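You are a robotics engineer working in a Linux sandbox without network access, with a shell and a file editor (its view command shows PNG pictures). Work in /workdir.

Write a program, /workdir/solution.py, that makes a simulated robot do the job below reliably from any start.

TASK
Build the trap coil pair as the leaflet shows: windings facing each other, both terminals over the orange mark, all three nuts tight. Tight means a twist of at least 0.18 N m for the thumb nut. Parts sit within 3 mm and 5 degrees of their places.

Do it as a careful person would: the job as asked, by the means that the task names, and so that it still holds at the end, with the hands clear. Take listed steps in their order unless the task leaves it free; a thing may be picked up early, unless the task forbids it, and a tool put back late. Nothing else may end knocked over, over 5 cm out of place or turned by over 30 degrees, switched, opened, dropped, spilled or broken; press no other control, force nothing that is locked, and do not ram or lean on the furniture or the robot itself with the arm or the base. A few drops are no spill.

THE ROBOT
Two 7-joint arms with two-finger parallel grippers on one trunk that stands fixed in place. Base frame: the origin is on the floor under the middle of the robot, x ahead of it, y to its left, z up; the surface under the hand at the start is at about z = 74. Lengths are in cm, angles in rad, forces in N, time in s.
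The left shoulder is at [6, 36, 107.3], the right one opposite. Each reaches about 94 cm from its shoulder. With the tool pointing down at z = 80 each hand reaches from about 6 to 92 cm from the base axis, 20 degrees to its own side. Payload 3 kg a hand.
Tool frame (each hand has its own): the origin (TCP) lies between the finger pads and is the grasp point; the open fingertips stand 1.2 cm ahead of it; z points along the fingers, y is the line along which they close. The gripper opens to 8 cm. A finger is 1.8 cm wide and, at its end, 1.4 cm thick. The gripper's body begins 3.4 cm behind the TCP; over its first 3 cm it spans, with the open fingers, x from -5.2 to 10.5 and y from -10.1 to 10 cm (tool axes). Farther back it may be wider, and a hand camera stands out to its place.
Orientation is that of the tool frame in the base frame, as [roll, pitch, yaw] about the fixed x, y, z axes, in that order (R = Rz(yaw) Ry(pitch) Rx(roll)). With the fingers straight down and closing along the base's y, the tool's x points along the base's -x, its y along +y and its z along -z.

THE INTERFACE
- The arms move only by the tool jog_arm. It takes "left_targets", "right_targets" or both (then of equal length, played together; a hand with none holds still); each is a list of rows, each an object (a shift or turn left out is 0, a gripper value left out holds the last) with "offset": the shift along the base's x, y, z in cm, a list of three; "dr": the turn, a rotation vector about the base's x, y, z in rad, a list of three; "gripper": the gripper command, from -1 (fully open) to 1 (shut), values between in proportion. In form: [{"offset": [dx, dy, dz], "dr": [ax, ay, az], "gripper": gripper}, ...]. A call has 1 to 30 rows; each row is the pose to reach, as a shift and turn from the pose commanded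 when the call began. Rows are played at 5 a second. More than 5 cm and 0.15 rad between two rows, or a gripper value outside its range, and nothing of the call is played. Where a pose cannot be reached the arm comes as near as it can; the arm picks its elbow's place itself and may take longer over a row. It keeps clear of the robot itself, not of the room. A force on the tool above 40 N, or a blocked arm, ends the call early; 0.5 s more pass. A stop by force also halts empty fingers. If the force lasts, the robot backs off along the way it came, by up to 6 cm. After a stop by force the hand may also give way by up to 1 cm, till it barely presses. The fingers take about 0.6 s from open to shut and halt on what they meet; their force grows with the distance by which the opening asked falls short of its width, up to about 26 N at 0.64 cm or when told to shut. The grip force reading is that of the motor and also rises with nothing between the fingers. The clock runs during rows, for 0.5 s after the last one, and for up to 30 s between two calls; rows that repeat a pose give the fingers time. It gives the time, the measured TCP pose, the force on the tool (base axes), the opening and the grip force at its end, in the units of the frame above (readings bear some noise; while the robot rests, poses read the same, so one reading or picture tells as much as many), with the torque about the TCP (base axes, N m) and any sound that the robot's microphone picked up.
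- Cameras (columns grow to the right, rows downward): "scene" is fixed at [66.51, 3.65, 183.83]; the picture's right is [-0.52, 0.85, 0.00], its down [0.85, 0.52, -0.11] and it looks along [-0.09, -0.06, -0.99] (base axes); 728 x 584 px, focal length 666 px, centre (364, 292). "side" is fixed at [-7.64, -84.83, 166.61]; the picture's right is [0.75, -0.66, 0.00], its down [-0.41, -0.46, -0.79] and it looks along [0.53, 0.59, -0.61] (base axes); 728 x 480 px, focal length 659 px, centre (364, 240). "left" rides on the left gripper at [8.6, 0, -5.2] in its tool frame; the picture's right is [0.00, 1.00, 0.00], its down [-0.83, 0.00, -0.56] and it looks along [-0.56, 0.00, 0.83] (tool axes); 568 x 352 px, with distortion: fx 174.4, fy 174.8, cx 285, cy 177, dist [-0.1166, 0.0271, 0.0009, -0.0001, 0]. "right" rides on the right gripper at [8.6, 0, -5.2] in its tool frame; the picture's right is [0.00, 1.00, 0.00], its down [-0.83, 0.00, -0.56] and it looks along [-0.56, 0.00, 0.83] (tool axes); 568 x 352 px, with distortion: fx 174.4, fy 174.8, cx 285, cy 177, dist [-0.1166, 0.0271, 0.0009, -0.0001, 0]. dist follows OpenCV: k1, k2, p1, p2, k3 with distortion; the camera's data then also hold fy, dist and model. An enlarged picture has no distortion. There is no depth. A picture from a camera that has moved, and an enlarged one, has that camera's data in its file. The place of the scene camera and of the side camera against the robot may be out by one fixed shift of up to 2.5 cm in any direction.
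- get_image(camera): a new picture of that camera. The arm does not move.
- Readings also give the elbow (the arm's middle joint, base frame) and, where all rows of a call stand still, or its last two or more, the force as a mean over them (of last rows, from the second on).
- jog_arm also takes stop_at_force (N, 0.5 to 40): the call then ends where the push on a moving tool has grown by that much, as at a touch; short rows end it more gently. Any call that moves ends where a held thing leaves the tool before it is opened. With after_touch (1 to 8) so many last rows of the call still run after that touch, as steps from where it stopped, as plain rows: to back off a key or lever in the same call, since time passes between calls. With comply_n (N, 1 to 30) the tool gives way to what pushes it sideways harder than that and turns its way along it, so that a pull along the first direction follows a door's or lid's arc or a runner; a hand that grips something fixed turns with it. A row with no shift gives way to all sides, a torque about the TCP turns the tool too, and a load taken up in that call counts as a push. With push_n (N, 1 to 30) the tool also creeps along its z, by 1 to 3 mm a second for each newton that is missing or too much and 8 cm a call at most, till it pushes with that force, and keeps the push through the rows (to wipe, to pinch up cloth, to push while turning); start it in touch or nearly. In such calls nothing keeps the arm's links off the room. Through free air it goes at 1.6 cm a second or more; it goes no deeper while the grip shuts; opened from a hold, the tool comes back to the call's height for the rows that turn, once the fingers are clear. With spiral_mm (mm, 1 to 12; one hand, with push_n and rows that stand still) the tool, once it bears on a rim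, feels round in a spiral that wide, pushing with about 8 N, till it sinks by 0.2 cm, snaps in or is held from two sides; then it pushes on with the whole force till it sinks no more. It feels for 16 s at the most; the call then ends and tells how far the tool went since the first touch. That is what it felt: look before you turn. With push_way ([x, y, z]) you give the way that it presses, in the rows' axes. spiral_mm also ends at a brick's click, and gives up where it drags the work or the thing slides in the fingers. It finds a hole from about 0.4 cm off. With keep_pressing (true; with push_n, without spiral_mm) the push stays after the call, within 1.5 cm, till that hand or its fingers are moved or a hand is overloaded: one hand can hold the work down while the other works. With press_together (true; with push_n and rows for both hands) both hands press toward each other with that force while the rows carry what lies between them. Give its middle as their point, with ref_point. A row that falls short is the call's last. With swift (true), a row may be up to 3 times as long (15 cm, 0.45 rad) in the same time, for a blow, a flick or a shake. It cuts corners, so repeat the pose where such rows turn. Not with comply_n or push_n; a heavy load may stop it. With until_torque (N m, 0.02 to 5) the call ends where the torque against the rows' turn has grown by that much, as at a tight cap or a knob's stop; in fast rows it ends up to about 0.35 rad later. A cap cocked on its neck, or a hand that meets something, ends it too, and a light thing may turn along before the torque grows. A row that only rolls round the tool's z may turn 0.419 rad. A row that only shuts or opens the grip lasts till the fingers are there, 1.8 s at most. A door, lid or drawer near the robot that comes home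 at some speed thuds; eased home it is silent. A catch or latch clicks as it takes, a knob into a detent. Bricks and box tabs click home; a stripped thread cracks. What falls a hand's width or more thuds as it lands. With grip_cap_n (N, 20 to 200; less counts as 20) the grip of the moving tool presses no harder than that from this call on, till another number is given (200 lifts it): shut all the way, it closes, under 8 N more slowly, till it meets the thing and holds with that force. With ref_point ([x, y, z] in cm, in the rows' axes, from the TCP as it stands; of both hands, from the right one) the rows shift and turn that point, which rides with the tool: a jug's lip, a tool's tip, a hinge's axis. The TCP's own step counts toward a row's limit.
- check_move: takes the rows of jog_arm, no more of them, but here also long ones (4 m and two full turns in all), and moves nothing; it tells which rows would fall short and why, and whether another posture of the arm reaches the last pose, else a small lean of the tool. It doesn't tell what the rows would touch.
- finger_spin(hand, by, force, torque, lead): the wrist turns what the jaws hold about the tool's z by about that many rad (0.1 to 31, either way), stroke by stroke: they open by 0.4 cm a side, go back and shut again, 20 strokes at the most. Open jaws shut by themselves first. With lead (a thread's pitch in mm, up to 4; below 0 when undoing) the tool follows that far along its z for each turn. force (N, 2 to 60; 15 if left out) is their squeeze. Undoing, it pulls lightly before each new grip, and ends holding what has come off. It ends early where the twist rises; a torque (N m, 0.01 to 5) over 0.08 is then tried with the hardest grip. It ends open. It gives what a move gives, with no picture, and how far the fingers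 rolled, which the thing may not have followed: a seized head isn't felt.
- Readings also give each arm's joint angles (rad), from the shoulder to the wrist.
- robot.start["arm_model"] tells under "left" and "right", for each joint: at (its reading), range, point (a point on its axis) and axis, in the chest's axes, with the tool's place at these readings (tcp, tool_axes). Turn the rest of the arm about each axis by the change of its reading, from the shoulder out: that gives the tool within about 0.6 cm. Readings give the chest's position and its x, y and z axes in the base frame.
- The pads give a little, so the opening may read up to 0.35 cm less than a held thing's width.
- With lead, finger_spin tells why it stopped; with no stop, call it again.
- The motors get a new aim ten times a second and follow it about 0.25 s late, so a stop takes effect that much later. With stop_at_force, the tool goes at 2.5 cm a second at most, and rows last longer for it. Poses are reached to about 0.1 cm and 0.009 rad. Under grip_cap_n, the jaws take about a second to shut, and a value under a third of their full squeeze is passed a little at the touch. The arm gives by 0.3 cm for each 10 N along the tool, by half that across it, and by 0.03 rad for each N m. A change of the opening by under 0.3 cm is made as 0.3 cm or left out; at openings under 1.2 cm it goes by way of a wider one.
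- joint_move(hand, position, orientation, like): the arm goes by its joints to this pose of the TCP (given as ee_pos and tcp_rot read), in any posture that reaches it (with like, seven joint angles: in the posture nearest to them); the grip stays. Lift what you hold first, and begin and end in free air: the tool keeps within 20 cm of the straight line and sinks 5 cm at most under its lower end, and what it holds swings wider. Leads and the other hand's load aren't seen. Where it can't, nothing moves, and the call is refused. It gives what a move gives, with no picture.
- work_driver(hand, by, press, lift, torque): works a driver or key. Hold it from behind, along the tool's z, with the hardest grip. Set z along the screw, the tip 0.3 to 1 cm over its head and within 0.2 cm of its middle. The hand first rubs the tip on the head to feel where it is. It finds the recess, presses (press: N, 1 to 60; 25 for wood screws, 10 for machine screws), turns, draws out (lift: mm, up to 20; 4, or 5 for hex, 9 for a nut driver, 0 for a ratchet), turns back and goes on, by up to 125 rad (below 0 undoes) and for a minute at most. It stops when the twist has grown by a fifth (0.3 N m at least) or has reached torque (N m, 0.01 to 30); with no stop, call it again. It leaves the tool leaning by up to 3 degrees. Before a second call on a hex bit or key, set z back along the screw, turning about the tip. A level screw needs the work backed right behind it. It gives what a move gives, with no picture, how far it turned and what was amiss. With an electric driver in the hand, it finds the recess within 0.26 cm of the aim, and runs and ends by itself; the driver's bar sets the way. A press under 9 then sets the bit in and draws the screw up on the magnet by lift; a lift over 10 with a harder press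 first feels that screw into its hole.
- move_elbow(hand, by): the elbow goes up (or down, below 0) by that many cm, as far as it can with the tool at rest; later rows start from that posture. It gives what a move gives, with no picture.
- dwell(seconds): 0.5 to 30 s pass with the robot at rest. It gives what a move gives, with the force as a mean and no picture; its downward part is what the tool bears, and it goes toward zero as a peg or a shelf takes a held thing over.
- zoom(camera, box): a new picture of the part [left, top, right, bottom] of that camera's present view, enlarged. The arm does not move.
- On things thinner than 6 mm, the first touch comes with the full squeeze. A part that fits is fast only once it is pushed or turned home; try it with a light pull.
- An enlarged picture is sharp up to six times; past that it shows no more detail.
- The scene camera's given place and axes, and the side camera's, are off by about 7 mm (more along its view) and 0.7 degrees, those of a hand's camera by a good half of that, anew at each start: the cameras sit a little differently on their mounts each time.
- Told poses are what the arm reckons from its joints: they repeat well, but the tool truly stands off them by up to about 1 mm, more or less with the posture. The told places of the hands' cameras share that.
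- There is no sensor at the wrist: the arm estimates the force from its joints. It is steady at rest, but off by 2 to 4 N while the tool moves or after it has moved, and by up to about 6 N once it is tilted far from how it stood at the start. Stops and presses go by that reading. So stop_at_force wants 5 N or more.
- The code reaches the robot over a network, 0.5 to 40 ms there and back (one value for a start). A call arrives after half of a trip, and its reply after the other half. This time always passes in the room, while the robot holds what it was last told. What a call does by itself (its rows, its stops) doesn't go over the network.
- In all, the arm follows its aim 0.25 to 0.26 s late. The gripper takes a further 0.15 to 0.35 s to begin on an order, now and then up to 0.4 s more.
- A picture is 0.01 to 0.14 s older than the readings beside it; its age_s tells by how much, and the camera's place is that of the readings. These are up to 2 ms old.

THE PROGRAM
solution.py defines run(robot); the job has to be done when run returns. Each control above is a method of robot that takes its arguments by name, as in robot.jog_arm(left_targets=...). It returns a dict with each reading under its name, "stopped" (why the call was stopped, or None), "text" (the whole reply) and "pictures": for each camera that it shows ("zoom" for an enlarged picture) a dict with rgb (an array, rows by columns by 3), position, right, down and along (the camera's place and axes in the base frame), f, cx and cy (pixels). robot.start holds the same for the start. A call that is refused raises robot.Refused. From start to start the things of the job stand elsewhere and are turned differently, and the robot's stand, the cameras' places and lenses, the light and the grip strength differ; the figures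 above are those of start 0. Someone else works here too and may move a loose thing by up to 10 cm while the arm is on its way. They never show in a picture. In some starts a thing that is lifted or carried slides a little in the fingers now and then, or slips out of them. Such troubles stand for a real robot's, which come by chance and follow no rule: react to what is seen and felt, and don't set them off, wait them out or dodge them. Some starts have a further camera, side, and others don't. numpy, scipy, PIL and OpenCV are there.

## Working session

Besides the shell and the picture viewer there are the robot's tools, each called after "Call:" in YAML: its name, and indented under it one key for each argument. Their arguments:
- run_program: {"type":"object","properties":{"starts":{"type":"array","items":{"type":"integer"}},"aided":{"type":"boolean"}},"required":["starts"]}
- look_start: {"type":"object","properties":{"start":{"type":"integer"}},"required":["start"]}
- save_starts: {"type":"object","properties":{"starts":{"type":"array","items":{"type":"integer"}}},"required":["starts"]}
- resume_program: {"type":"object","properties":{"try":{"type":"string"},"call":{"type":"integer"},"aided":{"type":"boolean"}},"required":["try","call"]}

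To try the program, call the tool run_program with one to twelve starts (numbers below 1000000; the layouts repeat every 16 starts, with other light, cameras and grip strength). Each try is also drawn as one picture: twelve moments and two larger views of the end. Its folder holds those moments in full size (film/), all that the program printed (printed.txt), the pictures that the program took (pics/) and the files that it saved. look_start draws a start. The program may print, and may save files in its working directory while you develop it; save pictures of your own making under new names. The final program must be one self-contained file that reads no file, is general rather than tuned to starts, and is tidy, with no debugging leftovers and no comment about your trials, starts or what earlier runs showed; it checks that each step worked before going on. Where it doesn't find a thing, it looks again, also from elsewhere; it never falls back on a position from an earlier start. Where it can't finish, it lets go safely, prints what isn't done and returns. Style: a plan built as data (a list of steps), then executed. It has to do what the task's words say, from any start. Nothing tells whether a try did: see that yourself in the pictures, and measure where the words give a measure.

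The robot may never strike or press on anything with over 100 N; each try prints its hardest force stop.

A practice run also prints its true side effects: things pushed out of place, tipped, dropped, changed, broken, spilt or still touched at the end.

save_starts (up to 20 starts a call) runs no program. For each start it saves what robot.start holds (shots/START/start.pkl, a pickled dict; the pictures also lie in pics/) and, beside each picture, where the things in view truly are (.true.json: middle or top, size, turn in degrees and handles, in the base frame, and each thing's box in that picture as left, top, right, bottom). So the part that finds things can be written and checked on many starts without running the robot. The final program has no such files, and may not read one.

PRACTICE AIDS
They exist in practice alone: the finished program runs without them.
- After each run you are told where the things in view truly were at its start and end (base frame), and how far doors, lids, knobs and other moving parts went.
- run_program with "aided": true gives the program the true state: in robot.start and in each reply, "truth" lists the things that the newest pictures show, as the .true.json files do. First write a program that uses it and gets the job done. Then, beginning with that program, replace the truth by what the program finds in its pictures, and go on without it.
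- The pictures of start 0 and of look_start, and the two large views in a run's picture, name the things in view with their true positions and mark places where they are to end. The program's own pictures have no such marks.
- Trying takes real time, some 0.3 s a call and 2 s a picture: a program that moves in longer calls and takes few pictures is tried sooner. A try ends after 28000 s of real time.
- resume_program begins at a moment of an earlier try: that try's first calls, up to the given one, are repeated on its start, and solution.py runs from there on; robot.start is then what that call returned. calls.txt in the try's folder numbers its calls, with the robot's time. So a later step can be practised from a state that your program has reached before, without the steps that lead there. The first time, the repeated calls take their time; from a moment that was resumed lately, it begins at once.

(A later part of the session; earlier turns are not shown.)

```bash
cd /workdir && for s in 11 13; do echo "--- $s"; awk '/== tighten nut 1/{f=1} f' runs/013_start$s/log.txt | grep -v " fit \|veto" | cut -c1-330 | head -14; done; grep -h "SLIP" runs/013_start*/log.txt | cut -c1-260
```

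```text
--- 11
[580] == tighten nut 1
[587]    l 2  [40.02, 52.05, 103.98] [3.142, 0.005, 3.14] F [1.3, -0.9, -0.2] Tz 0.12 op 4.01  
[591]   height nut 0.58 [52.4, 11.3, 84.0]y-132.0t0 [58.6, 2.5, 84.0]y-40.0t0 [48.0, 1.5, 84.0]y-137.0t0
[595]    l 8 {'stop_at_force': 12} [52.41, 11.31, 84.63] [-3.138, 0.003, 1.667] F [0.1, -0.4, 1.5] Tz 0.2 op 4.01  
[660]    l 0 {'hand': 'left', 'by': 25, 'force': 15, 'torque': 0.3, 'lead': 1.0} [52.37, 11.31, 84.44] [-3.136, 0.004, -1.313] F [1.2, -0.6, 0.5] Tz 0.15 op 3.88  ['fingers rolled: 18.675', 'strokes: 7']
[664]   SHORT [52.42 11.34 87.2  -0.   -0.    1.67] [52.27 11.27 88.24  0.   -0.    4.46] str 43.8 ['left_joint angles: [-0.864, 1.724, 1.663, 2.196, -1.644, 1.737, -3.646]', 'stops so far: 1, the hardest at 40 N']
[665]   SHORT [52.42 11.34 87.2  -0.   -0.    1.67] [52.25 11.3  88.23  0.01 -0.    4.46] str 43.8 ['left_joint angles: [-0.871, 1.592, 1.616, 2.196, -1.567, 1.627, -3.641]', 'stops so far: 1, the hardest at 40 N']
[665] TROUBLE Trouble('the left arm did not reach its pose') move < travel < tighten < act
[665] == making safe
[665] == tighten nut 1
[666]   SHORT [ 40.    52.   104.     0.    -0.     3.14] [52.24 11.3  88.24  0.01 -0.    4.46] str 33.6 ['left_joint angles: [-0.871, 1.593, 1.616, 2.196, -1.567, 1.627, -3.641]', 'stops so far: 1, the hardest at 40 N']
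[667]   SHORT [ 40.    52.   104.     0.    -0.     3.14] [52.24 11.3  88.24  0.01 -0.    4.46] str 33.6 ['left_joint angles: [-0.871, 1.593, 1.616, 2.196, -1.567, 1.627, -3.641]', 'stops so far: 1, the hardest at 40 N']
[667] TROUBLE Trouble('the left arm did not reach its pose') move < travel < park < lookouts < survey
[667] == making safe
--- 13
[586] == tighten nut 1
[594]    r 2  [39.99, -51.99, 103.96] [-3.14, -0.002, -3.138] F [0.1, -0.6, 0.2] Tz -0.02 op 4.0  
[598]   height nut 0.54 [53.0, -5.4, 84.0]y133.0t0 [62.2, -11.1, 84.0]y14.0t0 [62.5, -0.3, 84.0]y89.0t0
[602]    r 8 {'stop_at_force': 12} [53.01, -5.39, 84.69] [-3.14, -0.003, -1.595] F [0.3, 0.7, -0.4] Tz -0.11 op 4.0  
[672]    r 0 {'hand': 'right', 'by': 25, 'force': 15, 'torque': 0.3, 'lead': 1.0} [53.06, -5.43, 84.36] [3.138, -0.012, 1.349] F [0.8, -0.3, 0.4] Tz -0.02 op 3.89  ['fingers rolled: 19.024', 'strokes: 7']
[678]   SHORT [52.98 -5.31 87.2  -0.   -0.    4.69] [53.   -5.29 88.16  0.   -0.    7.14] str 47.3 ['right_joint angles: [1.854, 1.583, -1.609, 2.07, 1.567, 1.609, 2.073]']
[680]   SHORT [52.98 -5.31 87.2  -0.   -0.    4.69] [53.   -5.3  88.16  0.   -0.    7.14] str 47.3 ['right_joint angles: [1.854, 1.583, -1.609, 2.07, 1.569, 1.609, 2.072]']
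[680] TROUBLE Trouble('the right arm did not reach its pose') move < travel < tighten < act
[680] == making safe
[680] == tighten nut 1
[680] TROUBLE Refused('row 2 steps farther than a row can; nothing moved') _answer < call < call < jog < glide
[680] == making safe
[680] == tighten nut 1
[681] TROUBLE Refused('row 2 steps farther than a row can; nothing moved') _answer < call < call < jog < glide
[500] SLIP nut tool [ 62.03 -15.32  87.59   0.33  -0.11   4.41] since grip 6.8 from [ 81.26 -29.91  75.65] ['glide', '_gl2', 'move', 'travel', 'insert']
[502] SLIP now [62.2, -4.1, 84.0]y33.0t0 [65.1, -17.8, 74.7]y-75.0t0 [54.1, 3.0, 84.0]y151.0t0
[460] SLIP nut tool [76.62 -2.37 85.25  0.12 -0.12  3.93] since grip 3.7 from [76.63 -2.39 75.59] ['glide', '_gl2', 'move', 'travel', 'insert']
[462] SLIP now [53.0, -5.4, 84.0]y133.0t0 [76.7, -2.3, 74.7]y0.0t0 [70.6, -6.5, 74.7]y165.0t0
[492] SLIP nut tool [71.4  -5.39 87.56  0.12 -0.13  3.92] since grip 5.4 from [76.7  -2.19 75.58] ['glide', '_gl2', 'move', 'travel', 'insert']
[494] SLIP now [53.0, -5.4, 84.0]y133.0t0 [74.3, -3.6, 74.7]y0.0t0 [70.6, -6.5, 74.7]y165.0t0
[419] SLIP nut tool [ 68.75 -21.23  86.43   0.     0.     4.45] since grip 3.7 from [ 68.75 -21.21  75.43] ['glide', '_gl2', 'move', 'travel', 'insert']
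[421] SLIP now [67.0, -15.9, 74.7]y-175.0t0 [66.4, 4.8, 74.7]y-159.0t0 [64.7, -21.6, 74.7]y170.0t180
```

```bash
cd /workdir && wc -l parts/*.py && ls runs | tail -20
```

```text
   76 parts/00_head.py
  223 parts/10_shapes.py
  319 parts/20_vision.py
   95 parts/30_kinds.py
  175 parts/40_robot.py
  210 parts/50_bench.py
  366 parts/60_job.py
   51 parts/70_plan.py
 1515 total
008_start1
008_start10
008_start19
008_start28
008_start5
008_start9
010_start0
010_start1
010_start12
011_start1
012_start0
012_start12
012_start2
012_start7
013_start0
013_start1
013_start11
013_start13
013_start2
013_start7
```

```bash
cd /workdir && cat parts/00_head.py parts/10_shapes.py parts/20_vision.py
```

```text
"""Build the trap coil pair: lower coil, cell, three spacers, upper coil, three nuts.

Parts are found by fitting their known shapes to the camera pictures. Lengths are in cm,
angles in rad, forces in N; a pose is a 4 x 4 matrix in the robot's base frame.
"""
import functools
import itertools
from collections import namedtuple
from dataclasses import dataclass

import cv2
import numpy as np
from scipy.spatial import ConvexHull, cKDTree
from scipy.spatial.transform import Rotation

TABLE = 74.0
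UP = np.array([0.0, 0.0, 1.0])
DEG = np.pi / 180


# ---------------------------------------------------------------- poses

def pose(origin=(0, 0, 0), rotvec=(0, 0, 0)):
    T = np.eye(4)
    T[:3, :3] = cv2.Rodrigues(np.array(rotvec, float))[0]
    T[:3, 3] = origin
    return T


def shift(x=0.0, y=0.0, z=0.0):
    return pose((x, y, z))


def turn(x=0.0, y=0.0, z=0.0):
    return pose(rotvec=(x, y, z))


def inv(T):
    return np.linalg.inv(T)


def apply(T, points):
    return np.asarray(points, float) @ T[:3, :3].T + T[:3, 3]


def rotvec(T):
    return Rotation.from_matrix(T[:3, :3]).as_rotvec()


def wrap(angle):
    return (angle + np.pi) % (2 * np.pi) - np.pi


def unit(v):
    return v / np.maximum(np.linalg.norm(v, axis=-1, keepdims=True), 1e-9)


def around(radius, angles):
    return radius * np.stack([np.cos(angles), np.sin(angles)], -1)


def apart(A, B):
    """Level distance between the origins of two poses."""
    return float(np.hypot(*(A[:2, 3] - B[:2, 3])))


def turned_by(A, B):
    """Angle of the turn between two poses."""
    return float(np.linalg.norm(rotvec(A @ inv(B))))


def between(a, b):
    """Angle between two directions."""
    return float(np.arccos(np.clip(unit(a) @ unit(b), -1, 1)))


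# ---------------------------------------------------------------- shapes

def rectangle(x0, x1, y0, y1):
    return [(x0, y0), (x1, y0), (x1, y1), (x0, y1)]


def square(half):
    return rectangle(-half, half, -half, half)


def trace(outline, step):
    """Points and tangents along a circle (x, y, radius) or a polygon."""
    if np.ndim(outline) == 1:
        count = max(12, int(2 * np.pi * outline[2] / step))
        angles = np.arange(count) * 2 * np.pi / count
        return outline[:2] + around(outline[2], angles), around(1, angles + np.pi / 2)
    points, tangents = [], []
    for a, b in zip(outline, np.roll(outline, -1, 0)):
        count = max(1, round(np.linalg.norm(b - a) / step))
        points.append(a + (b - a) * (np.arange(count)[:, None] + 0.5) / count)
        tangents.append(np.tile(unit(b - a), (count, 1)))
    return np.vstack(points), np.vstack(tangents)


def at_height(xy, z):
    return np.column_stack([xy, np.full(len(xy), float(z))])


def circle_span(start, way, circle, radius):
    """Where rays enter and leave an endless upright cylinder."""
    p, d = start[:, :2] - circle[:2], way[:, :2]
    a, b = (d * d).sum(1) + 1e-12, (p * d).sum(1)
    square_root = b * b - a * ((p * p).sum(1) - radius ** 2)
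    root = np.where(square_root > 0, np.sqrt(np.abs(square_root)), -np.inf)
    return (-b - root) / a, (-b + root) / a


class Prism:
    """A circle or convex polygon drawn out from z0 to z1, with round holes through it.

    `edges` names those that show in pictures: bottom, top and sides.
    """

    def __init__(self, outline, z0, z1, colour=None, holes=(), edges="bts", step=0.6):
        self.z0, self.z1, self.colour, self.edges = z0, z1, colour, edges
        self.outline = np.array(outline, float)
        self.holes = [np.array(hole, float) for hole in holes]
        self.round = self.outline.ndim == 1
        self.planes = np.array([[0, 0, 1, -z1], [0, 0, -1, z0]], float)
        if not self.round:
            hull = ConvexHull(self.outline)
            self.outline = self.outline[hull.vertices]
            self.planes = np.vstack([self.planes, np.insert(hull.equations, 2, 0, 1)])
        rims = [trace(line, step / 6) for line in [self.outline] + self.holes]
        self.rim, self.rim_way = (np.vstack(part) for part in zip(*rims))
        wall = np.vstack([trace(line, step)[0] for line in [self.outline] + self.holes])
        face = np.array(list(itertools.product(*(
            np.linspace(a, b, int((b - a) / step) + 4) for a, b in zip(wall.min(0), wall.max(0))))))
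        face = face[self.flat_distance(face) < -0.1]
        levels = np.linspace(z0, z1, int((z1 - z0) / step) + 3)
        self.skin = np.vstack([at_height(face, z0), at_height(face, z1)]
                              + [at_height(wall, z) for z in levels[1:-1]])
        self.cloud = np.vstack([self.skin, at_height(wall, z0), at_height(wall, z1)])

    def flat_distance(self, xy):
        if self.round:
            distance = np.hypot(*(xy - self.outline[:2]).T) - self.outline[2]
        else:
            distance = (xy @ self.planes[2:, :2].T + self.planes[2:, 3]).max(1)
        for hole in self.holes:
            distance = np.maximum(distance, hole[2] - np.hypot(*(xy - hole[:2]).T))
        return distance

    def distance(self, points):
        flat = self.flat_distance(points[:, :2])
        tall = np.maximum(self.z0 - points[:, 2], points[:, 2] - self.z1)
        return np.hypot(np.maximum(flat, 0), np.maximum(tall, 0)) + np.minimum(np.maximum(flat, tall), 0)

    def hides(self, points, eye, grow):
        way = eye - points
        slope = way @ self.planes[:, :3].T + 1e-12
        cut = (grow - points @ self.planes[:, :3].T - self.planes[:, 3]) / slope
        enter, leave = np.where(slope < 0, cut, 0).max(1), np.where(slope > 0, cut, 1).min(1)
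        if self.round:
            a, b = circle_span(points, way, self.outline, self.outline[2] + grow)
            enter, leave = np.maximum(enter, a), np.minimum(leave, b)
        hit = leave > enter
        for hole in self.holes:
            a, b = circle_span(points, way, hole, hole[2] - grow)
            hit &= (a > enter) | (b < leave)
        return hit

    def contour(self, eye):
        """Points and tangents of the edges, with the sides as they stand out for this eye."""
        lines = [(at_height(self.rim, z), at_height(self.rim_way, 0))
                 for z, letter in ((self.z0, "b"), (self.z1, "t")) if letter in self.edges]
        feet = self.outline if len(self.outline) == 4 else []
        if self.round:
            towards = eye[:2] - self.outline[:2]
            spread = np.arccos(min(1, self.outline[2] / max(np.hypot(*towards), 1e-6)))
            feet = self.outline[:2] + around(
                self.outline[2], np.arctan2(towards[1], towards[0]) + np.array([-spread, spread]))
        levels = np.arange(self.z0 + 0.1, self.z1 - 0.05, 0.1)
        if "s" in self.edges:
            lines += [(np.column_stack([np.tile(foot, (len(levels), 1)), levels]),
                       np.tile(UP, (len(levels), 1))) for foot in feet]
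        return lines


class Shape:
    """A rigid body made of prisms and other shapes, each given alone or as (piece, pose)."""

    def __init__(self, *pieces):
        self.pieces = []
        for piece in pieces:
            piece, T = piece if isinstance(piece, tuple) else (piece, np.eye(4))
            inner = piece.pieces if isinstance(piece, Shape) else [(piece, np.eye(4), None)]
            self.pieces += [(prism, T @ L, inv(T @ L)) for prism, L, _ in inner]
        self.cloud = np.vstack([apply(T, prism.cloud) for prism, T, _ in self.pieces])
        self.middle = (self.cloud.min(0) + self.cloud.max(0)) / 2
        self.radius = float(np.linalg.norm(self.cloud - self.middle, axis=1).max())

    def distance(self, points):
        return np.min([prism.distance(apply(back, points)) for prism, _, back in self.pieces], 0)

    def hides(self, points, eye, grow=-0.03):
        return np.any([prism.hides(apply(back, points), apply(back, eye), grow)
                       for prism, _, back in self.pieces], 0)

    def contour(self, eye):
        lines = [(apply(T, points), ways @ T[:3, :3].T) for prism, T, back in self.pieces
                 for points, ways in prism.contour(apply(back, eye))]
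        points, ways = (np.vstack(part) for part in zip(*lines))
        seen = ~self.hides(points, eye)
        return points[seen], ways[seen]

    def skin(self, eye):
        """The visible surface, as {colour: points}."""
        patches = {}
        for prism, T, _ in self.pieces:
            if prism.colour:
                patches.setdefault(prism.colour, []).append(apply(T, prism.skin))
        patches = {colour: np.vstack(points) for colour, points in patches.items()}
        return {colour: points[~self.hides(points, eye)] for colour, points in patches.items()}


# Base and coil have their origin under the middle of the stud circle, with mark and terminal at -y.
STUD_ANGLES = np.array([90, 210, 330]) * DEG
STUDS = around(6.2, STUD_ANGLES)
PLATE_TOP, POCKET_FLOOR, STUD_TOP = 1.5, 0.9, 10.3
FLANGE, COIL_HEIGHT, BORE, WINDING = 0.5, 1.8, 2.5, 4.85
SPACER_HEIGHT, CELL_HEIGHT, NUT_HEIGHT = 6.2, 5.6, 1.4
STACK_TOP = PLATE_TOP + 2 * FLANGE + SPACER_HEIGHT
STAND_TOP, PEGS = 0.8, (-4.8, 0.0, 4.8)

STUD = Shape(Prism((0, 0, 0.31), PLATE_TOP, STUD_TOP - 0.3, "brass", edges="s", step=0.4),
             Prism((0, 0, 0.17), STUD_TOP - 0.3, STUD_TOP, edges="t", step=0.3))
BASE = Shape(
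    Prism([(x, y) for x, ys in ((7.3, (-7, 8)), (8, (-6.3, 7.3))) for x in (x, -x) for y in ys],
          0, PLATE_TOP, "pale", step=1.0),
    Prism(square(1.65), PLATE_TOP, PLATE_TOP, edges="t"),
    Prism(rectangle(-2, 2, -7, -6.4), PLATE_TOP, PLATE_TOP + 0.01, "red", edges="t"),
    *((STUD, shift(*stud)) for stud in STUDS))
COIL_OUTLINE = np.vstack([stud + around(1.0, angle + np.arange(-2, 3) * 30 * DEG)
                          for stud, angle in zip(STUDS, STUD_ANGLES)]
                         + [around(5.2, np.arange(24) * 15 * DEG), [(-1.2, -6.2), (1.2, -6.2)]])
COIL = Shape(
    Prism(COIL_OUTLINE, 0, FLANGE, "lime", [(0, 0, BORE)] + [(*stud, 0.34) for stud in STUDS]),
    Prism((0, 0, WINDING), FLANGE, COIL_HEIGHT, "red", [(0, 0, 2.8)]),
    Prism((0, 0, 2.8), FLANGE, COIL_HEIGHT, None, [(0, 0, BORE)], edges="t"),
    Prism(rectangle(-1, 1, -6.1, -5.2), FLANGE, 1.5, "red"),
    Prism(rectangle(-1, 1, -6.1, -5.2), -0.01, 0, "red", edges="b"))
TURNED_COIL = Shape((COIL, shift(z=COIL_HEIGHT) @ turn(y=np.pi)))
CELL = Shape(Prism(square(1.5), 0, 1.0, "glass"), Prism((0, 0, 0.8), 1.0, 1.4, edges=""),
             Prism(square(1.2), 1.4, CELL_HEIGHT, "glass"))
SPACER = Shape(Prism((0, 0, 0.79), 0, SPACER_HEIGHT, "pale", step=0.4))
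NUT = Shape(Prism((0, 0, 0.9), 0, 0.5, "brass", [(0, 0, 0.33)], step=0.4),
            Prism((0, 0, 1.27), 0.5, NUT_HEIGHT, "brass", [(0, 0, 0.33)], step=0.4))
STAND = Shape(Prism(rectangle(-6.8, 6.8, -1.8, 1.8), 0, STAND_TOP, "dark"),
              *(Prism((x, 0, 0.25), STAND_TOP, 2.2, edges="") for x in PEGS))
# The leaflet has its origin at the middle of its lower edge and leans back along +x.
LEANING = pose((0, 0, 0.2), (0, -54 * DEG, 0))
LEAFLET = Shape((Prism(rectangle(0, 32.5, -21, 21), -0.3, 0, "pale", edges="t", step=1.5), LEANING))
LEAFLET_FOOT = Shape(
    *((Prism(rectangle(0.3, 4, *ys), -0.3, 0, "pale", step=0.9), LEANING) for ys in ((-21, -16), (16, 21))),
    *((Prism(rectangle(0.3, 4, *ys), -0.3, 0, "mat", step=0.9), LEANING) for ys in ((-24, -21), (21, 24))),
    Prism(rectangle(-2.5, -0.3, -21, 21), -0.1, 0, "mat", step=3.0))


def slab(x, y, z):
    return Prism(rectangle(*x, *y), *z, edges="", step=2.0)


# The bench's shelf and the instruments beyond its tape, from the near right corner of its top.
FIXTURES = Shape(slab((50.5, 75), (-3, 110), (35, 39)), slab((27, 52), (69, 110), (0, 11)),
                 slab((52, 75), (66, 110), (0, 30)))


def fingers(opening):
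    """Both fingers in the tool frame, each drawn in the y-z plane."""
    half = opening / 2
    pad = [(half, 1.2), (half + 1.35, 1.2), (half + 1.35, -0.6), (half, -0.6)]
    shank = [(half + 0.8, -0.6), (half + 1.4, -0.6), (half + 2.5, -2.3),
             (half + 2.5, -3.5), (half + 1.0, -3.5), (half + 1.0, -2.2)]
    across = pose(rotvec=unit(np.ones(3)) * 120 * DEG)
    return Shape(*((Prism(outline, -width, width, edges="", step=0.9), turn(z=side) @ across)
                   for outline, width in ((pad, 0.9), (shank, 1.05)) for side in (0, np.pi)))


PALM = Shape(slab((-1.7, 1.7), (-10.1, 10.1), (-5.0, -3.4)),
             Prism([(x, y) for w, h in ((2.0, 10.1), (2.7, 2.5)) for x in (w, -w) for y in (h, -h)],
                   -7.6, -4.4, edges="", step=2.0),
             Prism([(x, y) for w, h in ((2.2, 10.4), (3.2, 3.0)) for x in (w, -w) for y in (h, -h)],
                   -12.6, -7.6, edges="", step=2.0))
HAND = Shape(PALM,
             slab((-5.3, -2.6), (-1.7, 1.7), (-8.7, -4.6)),
             (slab((-1.5, 1.5), (-1.6, 1.6), (-1.4, 1.4)), pose((9.5, 0, -6.8), (0, -34 * DEG, 0))),
             (slab((-3.8, 3.8), (-0.7, 0.7), (-0.7, 0.7)), pose((5.8, 0, -8.5), (0, -23 * DEG, 0))),
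             Prism((0, 0, 9.5), -16.0, -11.5, edges="", step=3.0),
             Prism((0, 0, 5.5), -29.5, -16.0, edges="", step=3.0))
WRIST = Shape(Prism((0, 0, 6.0), -12.0, 12.0, edges="", step=3.0))


# ---------------------------------------------------------------- fitting shapes to pictures

def chroma(rgb):
    """log(R/G), log(B/G) and log G."""
    light = np.log(cv2.GaussianBlur(rgb.astype(np.float32), (0, 0), 0.7) + 6)
    return np.dstack([light[..., 0] - light[..., 1], light[..., 2] - light[..., 1], light[..., 1]])


def mat_colour(rgb):
    """The chroma of the green bench mat, which serves as a camera's white balance."""
    values = chroma(rgb)[::2, ::2].reshape(-1, 3)
    values = values[(values[:, 0] < -0.04) & (values[:, 1] < -0.08) & (values[:, 2] > 3.6)]
    mat = np.median(values, 0)
    for _ in range(4):
        mat = np.median(values[np.hypot(*(values[:, :2] - mat[:2]).T) < 0.08], 0)
    return mat


def gradients(light):
    smooth = cv2.GaussianBlur(light, (0, 0), 0.7)
    return (cv2.Sobel(smooth, cv2.CV_32F, 1, 0, scale=0.125),
            cv2.Sobel(smooth, cv2.CV_32F, 0, 1, scale=0.125))


def sample(image, uv):
    uv = np.asarray(uv, np.float32)
    grid = uv if uv.ndim == 3 else uv[:, None]
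    values = cv2.remap(image, grid[..., 0], grid[..., 1], cv2.INTER_LINEAR)
    return values if uv.ndim == 3 else values[:, 0]


# The shares of a shape's edges and colours that a picture bears out, and the share of it in sight.
Fit = namedtuple("Fit", "pose edges colour seen")
NO_FIT = Fit(None, 0.0, 0.0, 0.0)


def merit(fit):
    return fit.edges * (0.4 + 0.6 * fit.colour)


def camera_pose(picture):
    axes = np.column_stack([picture["right"], picture["down"], picture["along"]])
    return pose(picture["position"], Rotation.from_matrix(axes).as_rotvec())


class View:
    """One picture without distortion, with its camera's pose and what blocks its sight."""

    def __init__(self, picture, mount, mat, blockers=()):
        self.rgb, self.f, self.mat, self.blockers = picture["rgb"], picture["f"], mat, list(blockers)
        self.centre = np.array([picture["cx"], picture["cy"]]) - 0.5
< truncated 44 characters >1::-1])
        self.told = camera_pose(picture)
        self.camera = self.told @ mount
        self.light = np.log(self.rgb.astype(np.float32) + 25)
        self.gx, self.gy = gradients(self.light)
        self.noise = max(0.004, float(np.percentile(np.sqrt((self.gx ** 2 + self.gy ** 2).sum(2)), 35)))
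        self.colours, self.way_maps = self.classify(), {}

    def classify(self):
        red, blue, bright = np.moveaxis(chroma(self.rgb) - self.mat - (0.21, 0.11, 0), 2, 0)
        hue, depth = np.degrees(np.arctan2(-blue, red)) % 360, np.hypot(red, blue)
        lilac = (hue > 235) & (depth < 0.4)
        masks = dict(red=(hue > 15) & (hue < 59) & (depth > 0.27),
                     brass=(hue > 58) & (hue < 92) & (depth > 0.38),
                     lime=(hue > 105) & (hue < 145) & (depth > 0.33),
                     mat=(hue > 132) & (hue < 180) & (depth > 0.15) & (depth < 0.34),
                     pale=((depth < 0.15) | (hue < 100) & (depth < 0.25)) & (bright > -0.5),
                     glass=((depth < 0.17) | lilac) & (bright > -0.6),
                     dark=((depth < 0.2) | lilac) & (bright < -0.05))
        return {name: mask.astype(np.float32) for name, mask in masks.items()}

    @property
    def eye(self):
        return self.camera[:3, 3]

    def project(self, points):
        local = (points - self.eye) @ self.camera[:3, :3]
        return self.f * local[..., :2] / np.maximum(local[..., 2:], 1e-3) + self.centre

    def pixels_per_cm(self, point):
        return self.f / max(1.0, (point - self.eye) @ self.camera[:3, 2])

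    def shows(self, points, others=()):
        """Which points lie in the picture, hidden neither by the hand nor by `others`."""
        uv = self.project(points)
        seen = ((uv > 3) & (uv < self.size - 4)).all(1)
        for shape, T in self.blockers + list(others):
            back = inv(T)
            seen[seen] = ~shape.hides(apply(back, points[seen]), apply(back, self.eye), 0.06)
        return seen

    def share_shown(self, shape, T, others=()):
        return float(self.shows(apply(T, shape.cloud[::len(shape.cloud) // 300 + 1]), others).mean())

    def contour(self, shape, T, others, spacing):
        """Visible edge points and tangents in the shape's frame, about `spacing` pixels apart."""
        points, ways = shape.contour(apply(inv(T), self.eye))
        cells = np.column_stack([self.project(apply(T, points)) // spacing, points // 0.45])
        keep = np.unique(cells, axis=0, return_index=True)[1]
        keep = keep[self.shows(apply(T, points[keep]), others)]
        return points[keep], ways[keep]

    def normals(self, points, ways):
        along = unit(self.project(points + 0.01 * ways) - self.project(points))
        return along[..., ::-1] * (1, -1)

    def way_map(self, level):
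        """Direction of the edges (as a doubled angle) in the picture shrunk by 1.3 ** level."""
        if level not in self.way_maps:
            size = tuple(np.round(self.size / 1.3 ** level).astype(int).tolist())
            gx, gy = gradients(cv2.resize(self.light, size, interpolation=cv2.INTER_AREA))
            xx, yy, xy = (gx * gx).sum(2), (gy * gy).sum(2), (gx * gy).sum(2)
            weight = xx + yy + max(0.025, 2 * self.noise / 1.3 ** level) ** 2
            self.way_maps[level] = np.dstack([(xx - yy) / weight, 2 * xy / weight]), size / self.size
        return self.way_maps[level]

    def edge_offsets(self, points, ways, reach):
        """For each edge point: its normal, the pixels along that to the picture's edge, and a weight."""
        normal = self.normals(points, ways)
        steps = np.arange(-np.ceil(2 * reach) - 1, np.ceil(2 * reach) + 2) / 2
        uv = self.project(points)[:, None] + normal[:, None] * steps[:, None]
        gx, gy = sample(self.gx, uv), sample(self.gy, uv)
        nx, ny = normal[:, 0, None, None], normal[:, 1, None, None]
        across = np.linalg.norm(gx * nx + gy * ny, axis=2)
        along = np.linalg.norm(gy * nx - gx * ny, axis=2)
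        left, mid, right = across[:, :-2], across[:, 1:-1], across[:, 2:]
        peak = (mid >= left) & (mid > right) & (mid > 2.2 * self.noise) & (along[:, 1:-1] < 0.6 * mid)
        strength = peak * mid / (mid + 0.04)
        best = np.arange(len(mid)), (strength * np.exp(-(steps[1:-1] / reach) ** 2)).argmax(1)
        bend = np.minimum(left[best] - 2 * mid[best] + right[best], -1e-6)
        offset = steps[1:-1][best[1]] + np.clip(0.25 * (left[best] - right[best]) / bend, -0.3, 0.3)
        return normal, offset, strength[best]

    def slopes(self, points, normal, frame):
        """Pixels that edge points move along their normals per small shift and turn in `frame`."""
        local = (points - self.eye) @ self.camera[:3, :3]
        depth = local[:, 2:]
        pull = np.hstack([normal, -(normal * local[:, :2]).sum(1, keepdims=True) / depth])
        pull = self.f / depth * pull @ self.camera[:3, :3].T
        return np.hstack([pull @ frame[:3, :3], np.cross(points - frame[:3, 3], pull) @ frame[:3, :3]])

    def judge(self, shape, T, others=()):
        points, ways = self.contour(shape, T, others, 4)
        if len(points) < 12:
            return NO_FIT
        slack = max(1.0, 0.04 * self.pixels_per_cm(apply(T, shape.middle)))
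        _, offset, strength = self.edge_offsets(apply(T, points), ways @ T[:3, :3].T, slack + 0.5)
        shares = []
        for colour, skin in shape.skin(apply(inv(T), self.eye)).items():
            skin = apply(T, skin)
            skin = skin[self.shows(skin, others)]
            if len(skin) > 3:
                shares.append(sample(self.colours[colour], self.project(skin)).mean())
        return Fit(T, float(np.mean((strength > 0) & (np.abs(offset) < slack))),
                   float(np.mean(shares)) if shares else 0.0, self.share_shown(shape, T, others))

    def search(self, shape, T, frame, span, others, count):
        """The best poses on a grid within +-span (x, y, z, roll, pitch, yaw in `frame`), and its step."""
        middle = apply(T, shape.middle)
        lever = shape.radius * 0.8 + np.linalg.norm(middle - frame[:3, 3])
        extent = span * np.repeat([1, lever], 3)
        step = max(0.08, 1.2 / self.pixels_per_cm(middle))
        while np.prod(2 * np.round(extent / step) + 1) > 12000:
            step *= 1.1
        way_map, scale = self.way_map(
            max(0, round(np.log(step * self.pixels_per_cm(middle) / 1.2) / np.log(1.3))))
        points, ways = self.contour(shape, T, others, 3 / scale[0])
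        if len(points) < 12:
            return [], step
        thin = slice(None, None, len(points) // 200 + 1)
        local = inv(frame) @ T
        points, ways = apply(local, points[thin]), ways[thin] @ local[:3, :3].T
        axes = [np.linspace(-s, s, 2 * round(e / step) + 1) * (round(e / step) > 0)
                for s, e in zip(span, extent)]
        shifts, turns = (np.array(list(itertools.product(*half))) for half in (axes[:3], axes[3:]))
        scores = []
        for R in frame[:3, :3] @ Rotation.from_rotvec(turns).as_matrix():
            turned = points @ R.T + frame[:3, 3]
            nx, ny = self.normals(turned, ways @ R.T).T
            uv = self.project(turned + (shifts @ frame[:3, :3].T)[:, None])
            found = sample(way_map, (uv + 0.5) * scale - 0.5)
            scores.append((found[..., 0] * (nx * nx - ny * ny) + found[..., 1] * 2 * nx * ny).mean(1))
        scores = np.concatenate(scores)
        moves = np.hstack([np.tile(shifts, (len(turns), 1)), np.repeat(turns, len(shifts), 0)])
        best, top = [], scores.max()
        while len(best) < count and scores.max() > 0.7 * top > 0:
            move = moves[scores.argmax()]
            best.append(frame @ pose(move[:3], move[3:]) @ local)
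            scores[np.linalg.norm((moves - move) * np.repeat([1, lever], 3), axis=1) < 2.5 * step] = -1
        return best, step

    def refine(self, shape, T, frame, span, others, reach):
        """Slide and turn a shape, as far as `span` frees it, until its edges lie on the picture's."""
        free, total = span > 0, np.zeros(6)
        reach = max(2.0, reach * self.pixels_per_cm(apply(T, shape.middle)))
        for k, reach in enumerate(np.geomspace(reach, max(1.5, reach / 3), 7)):
            if k % 4 == 0:
                points, ways = self.contour(shape, T, others, 4)
                if len(points) < 12:
                    break
            world = apply(T, points)
            normal, offset, strength = self.edge_offsets(world, ways @ T[:3, :3].T, reach)
            slopes, move = self.slopes(world, normal, frame)[:, free], np.zeros(6)
            stiffness = 4 / span[free] ** 2
            for _ in range(3):
                weight = strength / (1 + ((offset - slopes @ move[free]) / (0.35 * reach)) ** 2)
                move[free] = np.linalg.solve(slopes.T * weight @ slopes + np.diag(stiffness),
                                             slopes.T * weight @ offset - stiffness * total[free])
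            total += move
            T = frame @ pose(move[:3], move[3:]) @ inv(frame) @ T
        return T

    def fit(self, shape, T, span, others=(), loose=0.0, frame=None, count=3):
        """The best fit of a shape near T: `span` is searched, `loose` may give while refining.

        Both are about the shape's middle, in the base's axes, unless a frame is given.
        """
        frame = pose(apply(T, shape.middle)) if frame is None else frame
        span = np.array(span, float)
        starts, step = self.search(shape, T, frame, span, others, count)
        fits = [self.judge(shape, self.refine(shape, S, frame, np.maximum(span, loose), others, 1.3 * step),
                           others) for S in starts]
        return max(fits, key=merit, default=NO_FIT)

    def level_map(self, image, xs, ys, offset):
        """An image's values at the points (x, y, 0) + offset of an even grid."""
        grid = np.column_stack([(0, ys[1] - ys[0], 0), (xs[1] - xs[0], 0, 0),
                                (xs[0], ys[0], 0) + offset - self.eye])
        lens = np.array([[self.f, 0, self.centre[0]], [0, self.f, self.centre[1]], [0, 0, 1]])
        return cv2.warpPerspective(image, lens @ self.camera[:3, :3].T @ grid, (len(ys), len(xs)),
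                                   flags=cv2.WARP_INVERSE_MAP | cv2.INTER_LINEAR)

    def uncovered(self, others):
        """A mask of the pixels that neither the hand nor `others` cover."""
        mask = np.ones(self.rgb.shape[:2], np.float32)
        for shape, T in self.blockers + list(others):
            for prism, L, _ in shape.pieces:
                uv = np.clip(self.project(apply(T @ L, prism.cloud)), -9999, 9999)
                cv2.fillConvexPoly(mask, cv2.convexHull(np.round(uv).astype(np.int32)), 0)
        return mask

    def spots(self, shape, poses, xs, ys, others, count):
        """Where on the bench a shape, in one of these poses, has its colours stand out in the picture."""
        uncovered, size = self.uncovered(others), min(shape.radius, 8)
        eye, width = self.eye - (xs.mean(), ys.mean(), TABLE), int(3 * size / (xs[1] - xs[0])) | 1
        scores = []
        for T in poses:
            maps = []
            for colour, points in shape.skin(apply(inv(T), eye)).items():
                mask = self.colours[colour] * uncovered
                points = points[np.unique(points // (size / 6), axis=0, return_index=True)[1]]
                maps += [self.level_map(mask, xs, ys, point + TABLE * UP) for point in apply(T, points)]
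            share = np.mean(maps, 0)
            scores.append(share - 0.7 * cv2.blur(share, (width, width)))
        score, which, found = np.max(scores, 0), np.argmax(scores, 0), []
        while len(found) < count and score.max() > 0.12:
            i, j = np.unravel_index(score.argmax(), score.shape)
            found.append(shift(xs[i], ys[j], TABLE) @ poses[which[i, j]])
            score[np.hypot(xs[:, None] - xs[i], ys - ys[j]) < min(shape.radius + 1, 4)] = 0
        return found

    def bench_corner(self):
        """The near right corner of the mat as a pose, or None where the picture lacks an edge."""
        xs, ys = np.arange(20, 90, 0.25), np.arange(-65, 45, 0.25)
        shown, mat = (self.level_map(image, xs, ys, TABLE * UP)
                      for image in (self.uncovered(()), self.colours["mat"] * self.uncovered(())))
        corner = []
        for axis, values in ((1, xs), (0, ys)):
            area, lines = mat.sum(axis), shown.sum(axis)
            rise = np.convolve(area, [1] * 6 + [-1] * 6, "same")
            rise[np.convolve(lines < 0.5 * np.roll(lines, -8), np.ones(12), "same") > 0] = 0
            first = np.flatnonzero(rise > max(150, 0.5 * rise.max()))
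            if not len(first) or area[:first[0] - 6].max(initial=0) > 0.3 * area.max():
                return None
            corner.append(values[first[0] + rise[first[0]:first[0] + 12].argmax()])
        return shift(*corner, TABLE)


def on_bench(T):
    return pose((*T[:2, 3], TABLE), (0, 0, np.arctan2(T[1, 0], T[0, 0])))


def fit_mount(views, poses, shape):
    """The mount of a camera under which a shape on the bench fits all its views, and the shape's pose.

    `poses` are where the shape seems to be in each view alone.
    """
    terms = np.vstack([np.hstack([-view.told[:3, :3], np.eye(3)[:, :2]]) for view in views])
    gaps = np.concatenate([T[:3, 3] - TABLE * UP for T in poses])
    *offset, x, y = np.linalg.lstsq(terms, gaps, rcond=None)[0]
    mount, T = pose(offset), shift(x, y, TABLE) @ pose(rotvec=rotvec(on_bench(poses[0])))
    stiffness, total = 1 / np.array([0.6] * 3 + [0.008] * 3 + [1, 1, 0.1]) ** 2, np.zeros(9)
    for reach in (7, 5, 4, 3, 2.5, 2, 1.5, 1.5):
        rows, offsets, strengths = [], [], []
        frame = pose(T[:3, 3])
        for view in views:
            view.camera = view.told @ mount
            points, ways = view.contour(shape, T, (), 4)
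            world = apply(T, points)
            normal, offset, strength = view.edge_offsets(world, ways @ T[:3, :3].T, reach)
            rows.append(np.hstack([-view.slopes(world, normal, view.camera),
                                   view.slopes(world, normal, frame)[:, [0, 1, 5]]]))
            offsets.append(offset)
            strengths.append(strength)
        slopes, offset, strength = np.vstack(rows), np.concatenate(offsets), np.concatenate(strengths)
        move = np.zeros(9)
        for _ in range(3):
            weight = 0.1 * strength / (1 + ((offset - slopes @ move) / (0.35 * reach)) ** 2)
            move = np.linalg.solve(slopes.T * weight @ slopes + np.diag(stiffness),
                                   slopes.T * weight @ offset - stiffness * total)
        total += move
        mount = mount @ pose(move[:3], move[3:6])
        T = frame @ pose((*move[6:8], 0), (0, 0, move[8])) @ inv(frame) @ T
    for view in views:
        view.camera = view.told @ mount
    return mount, T
```

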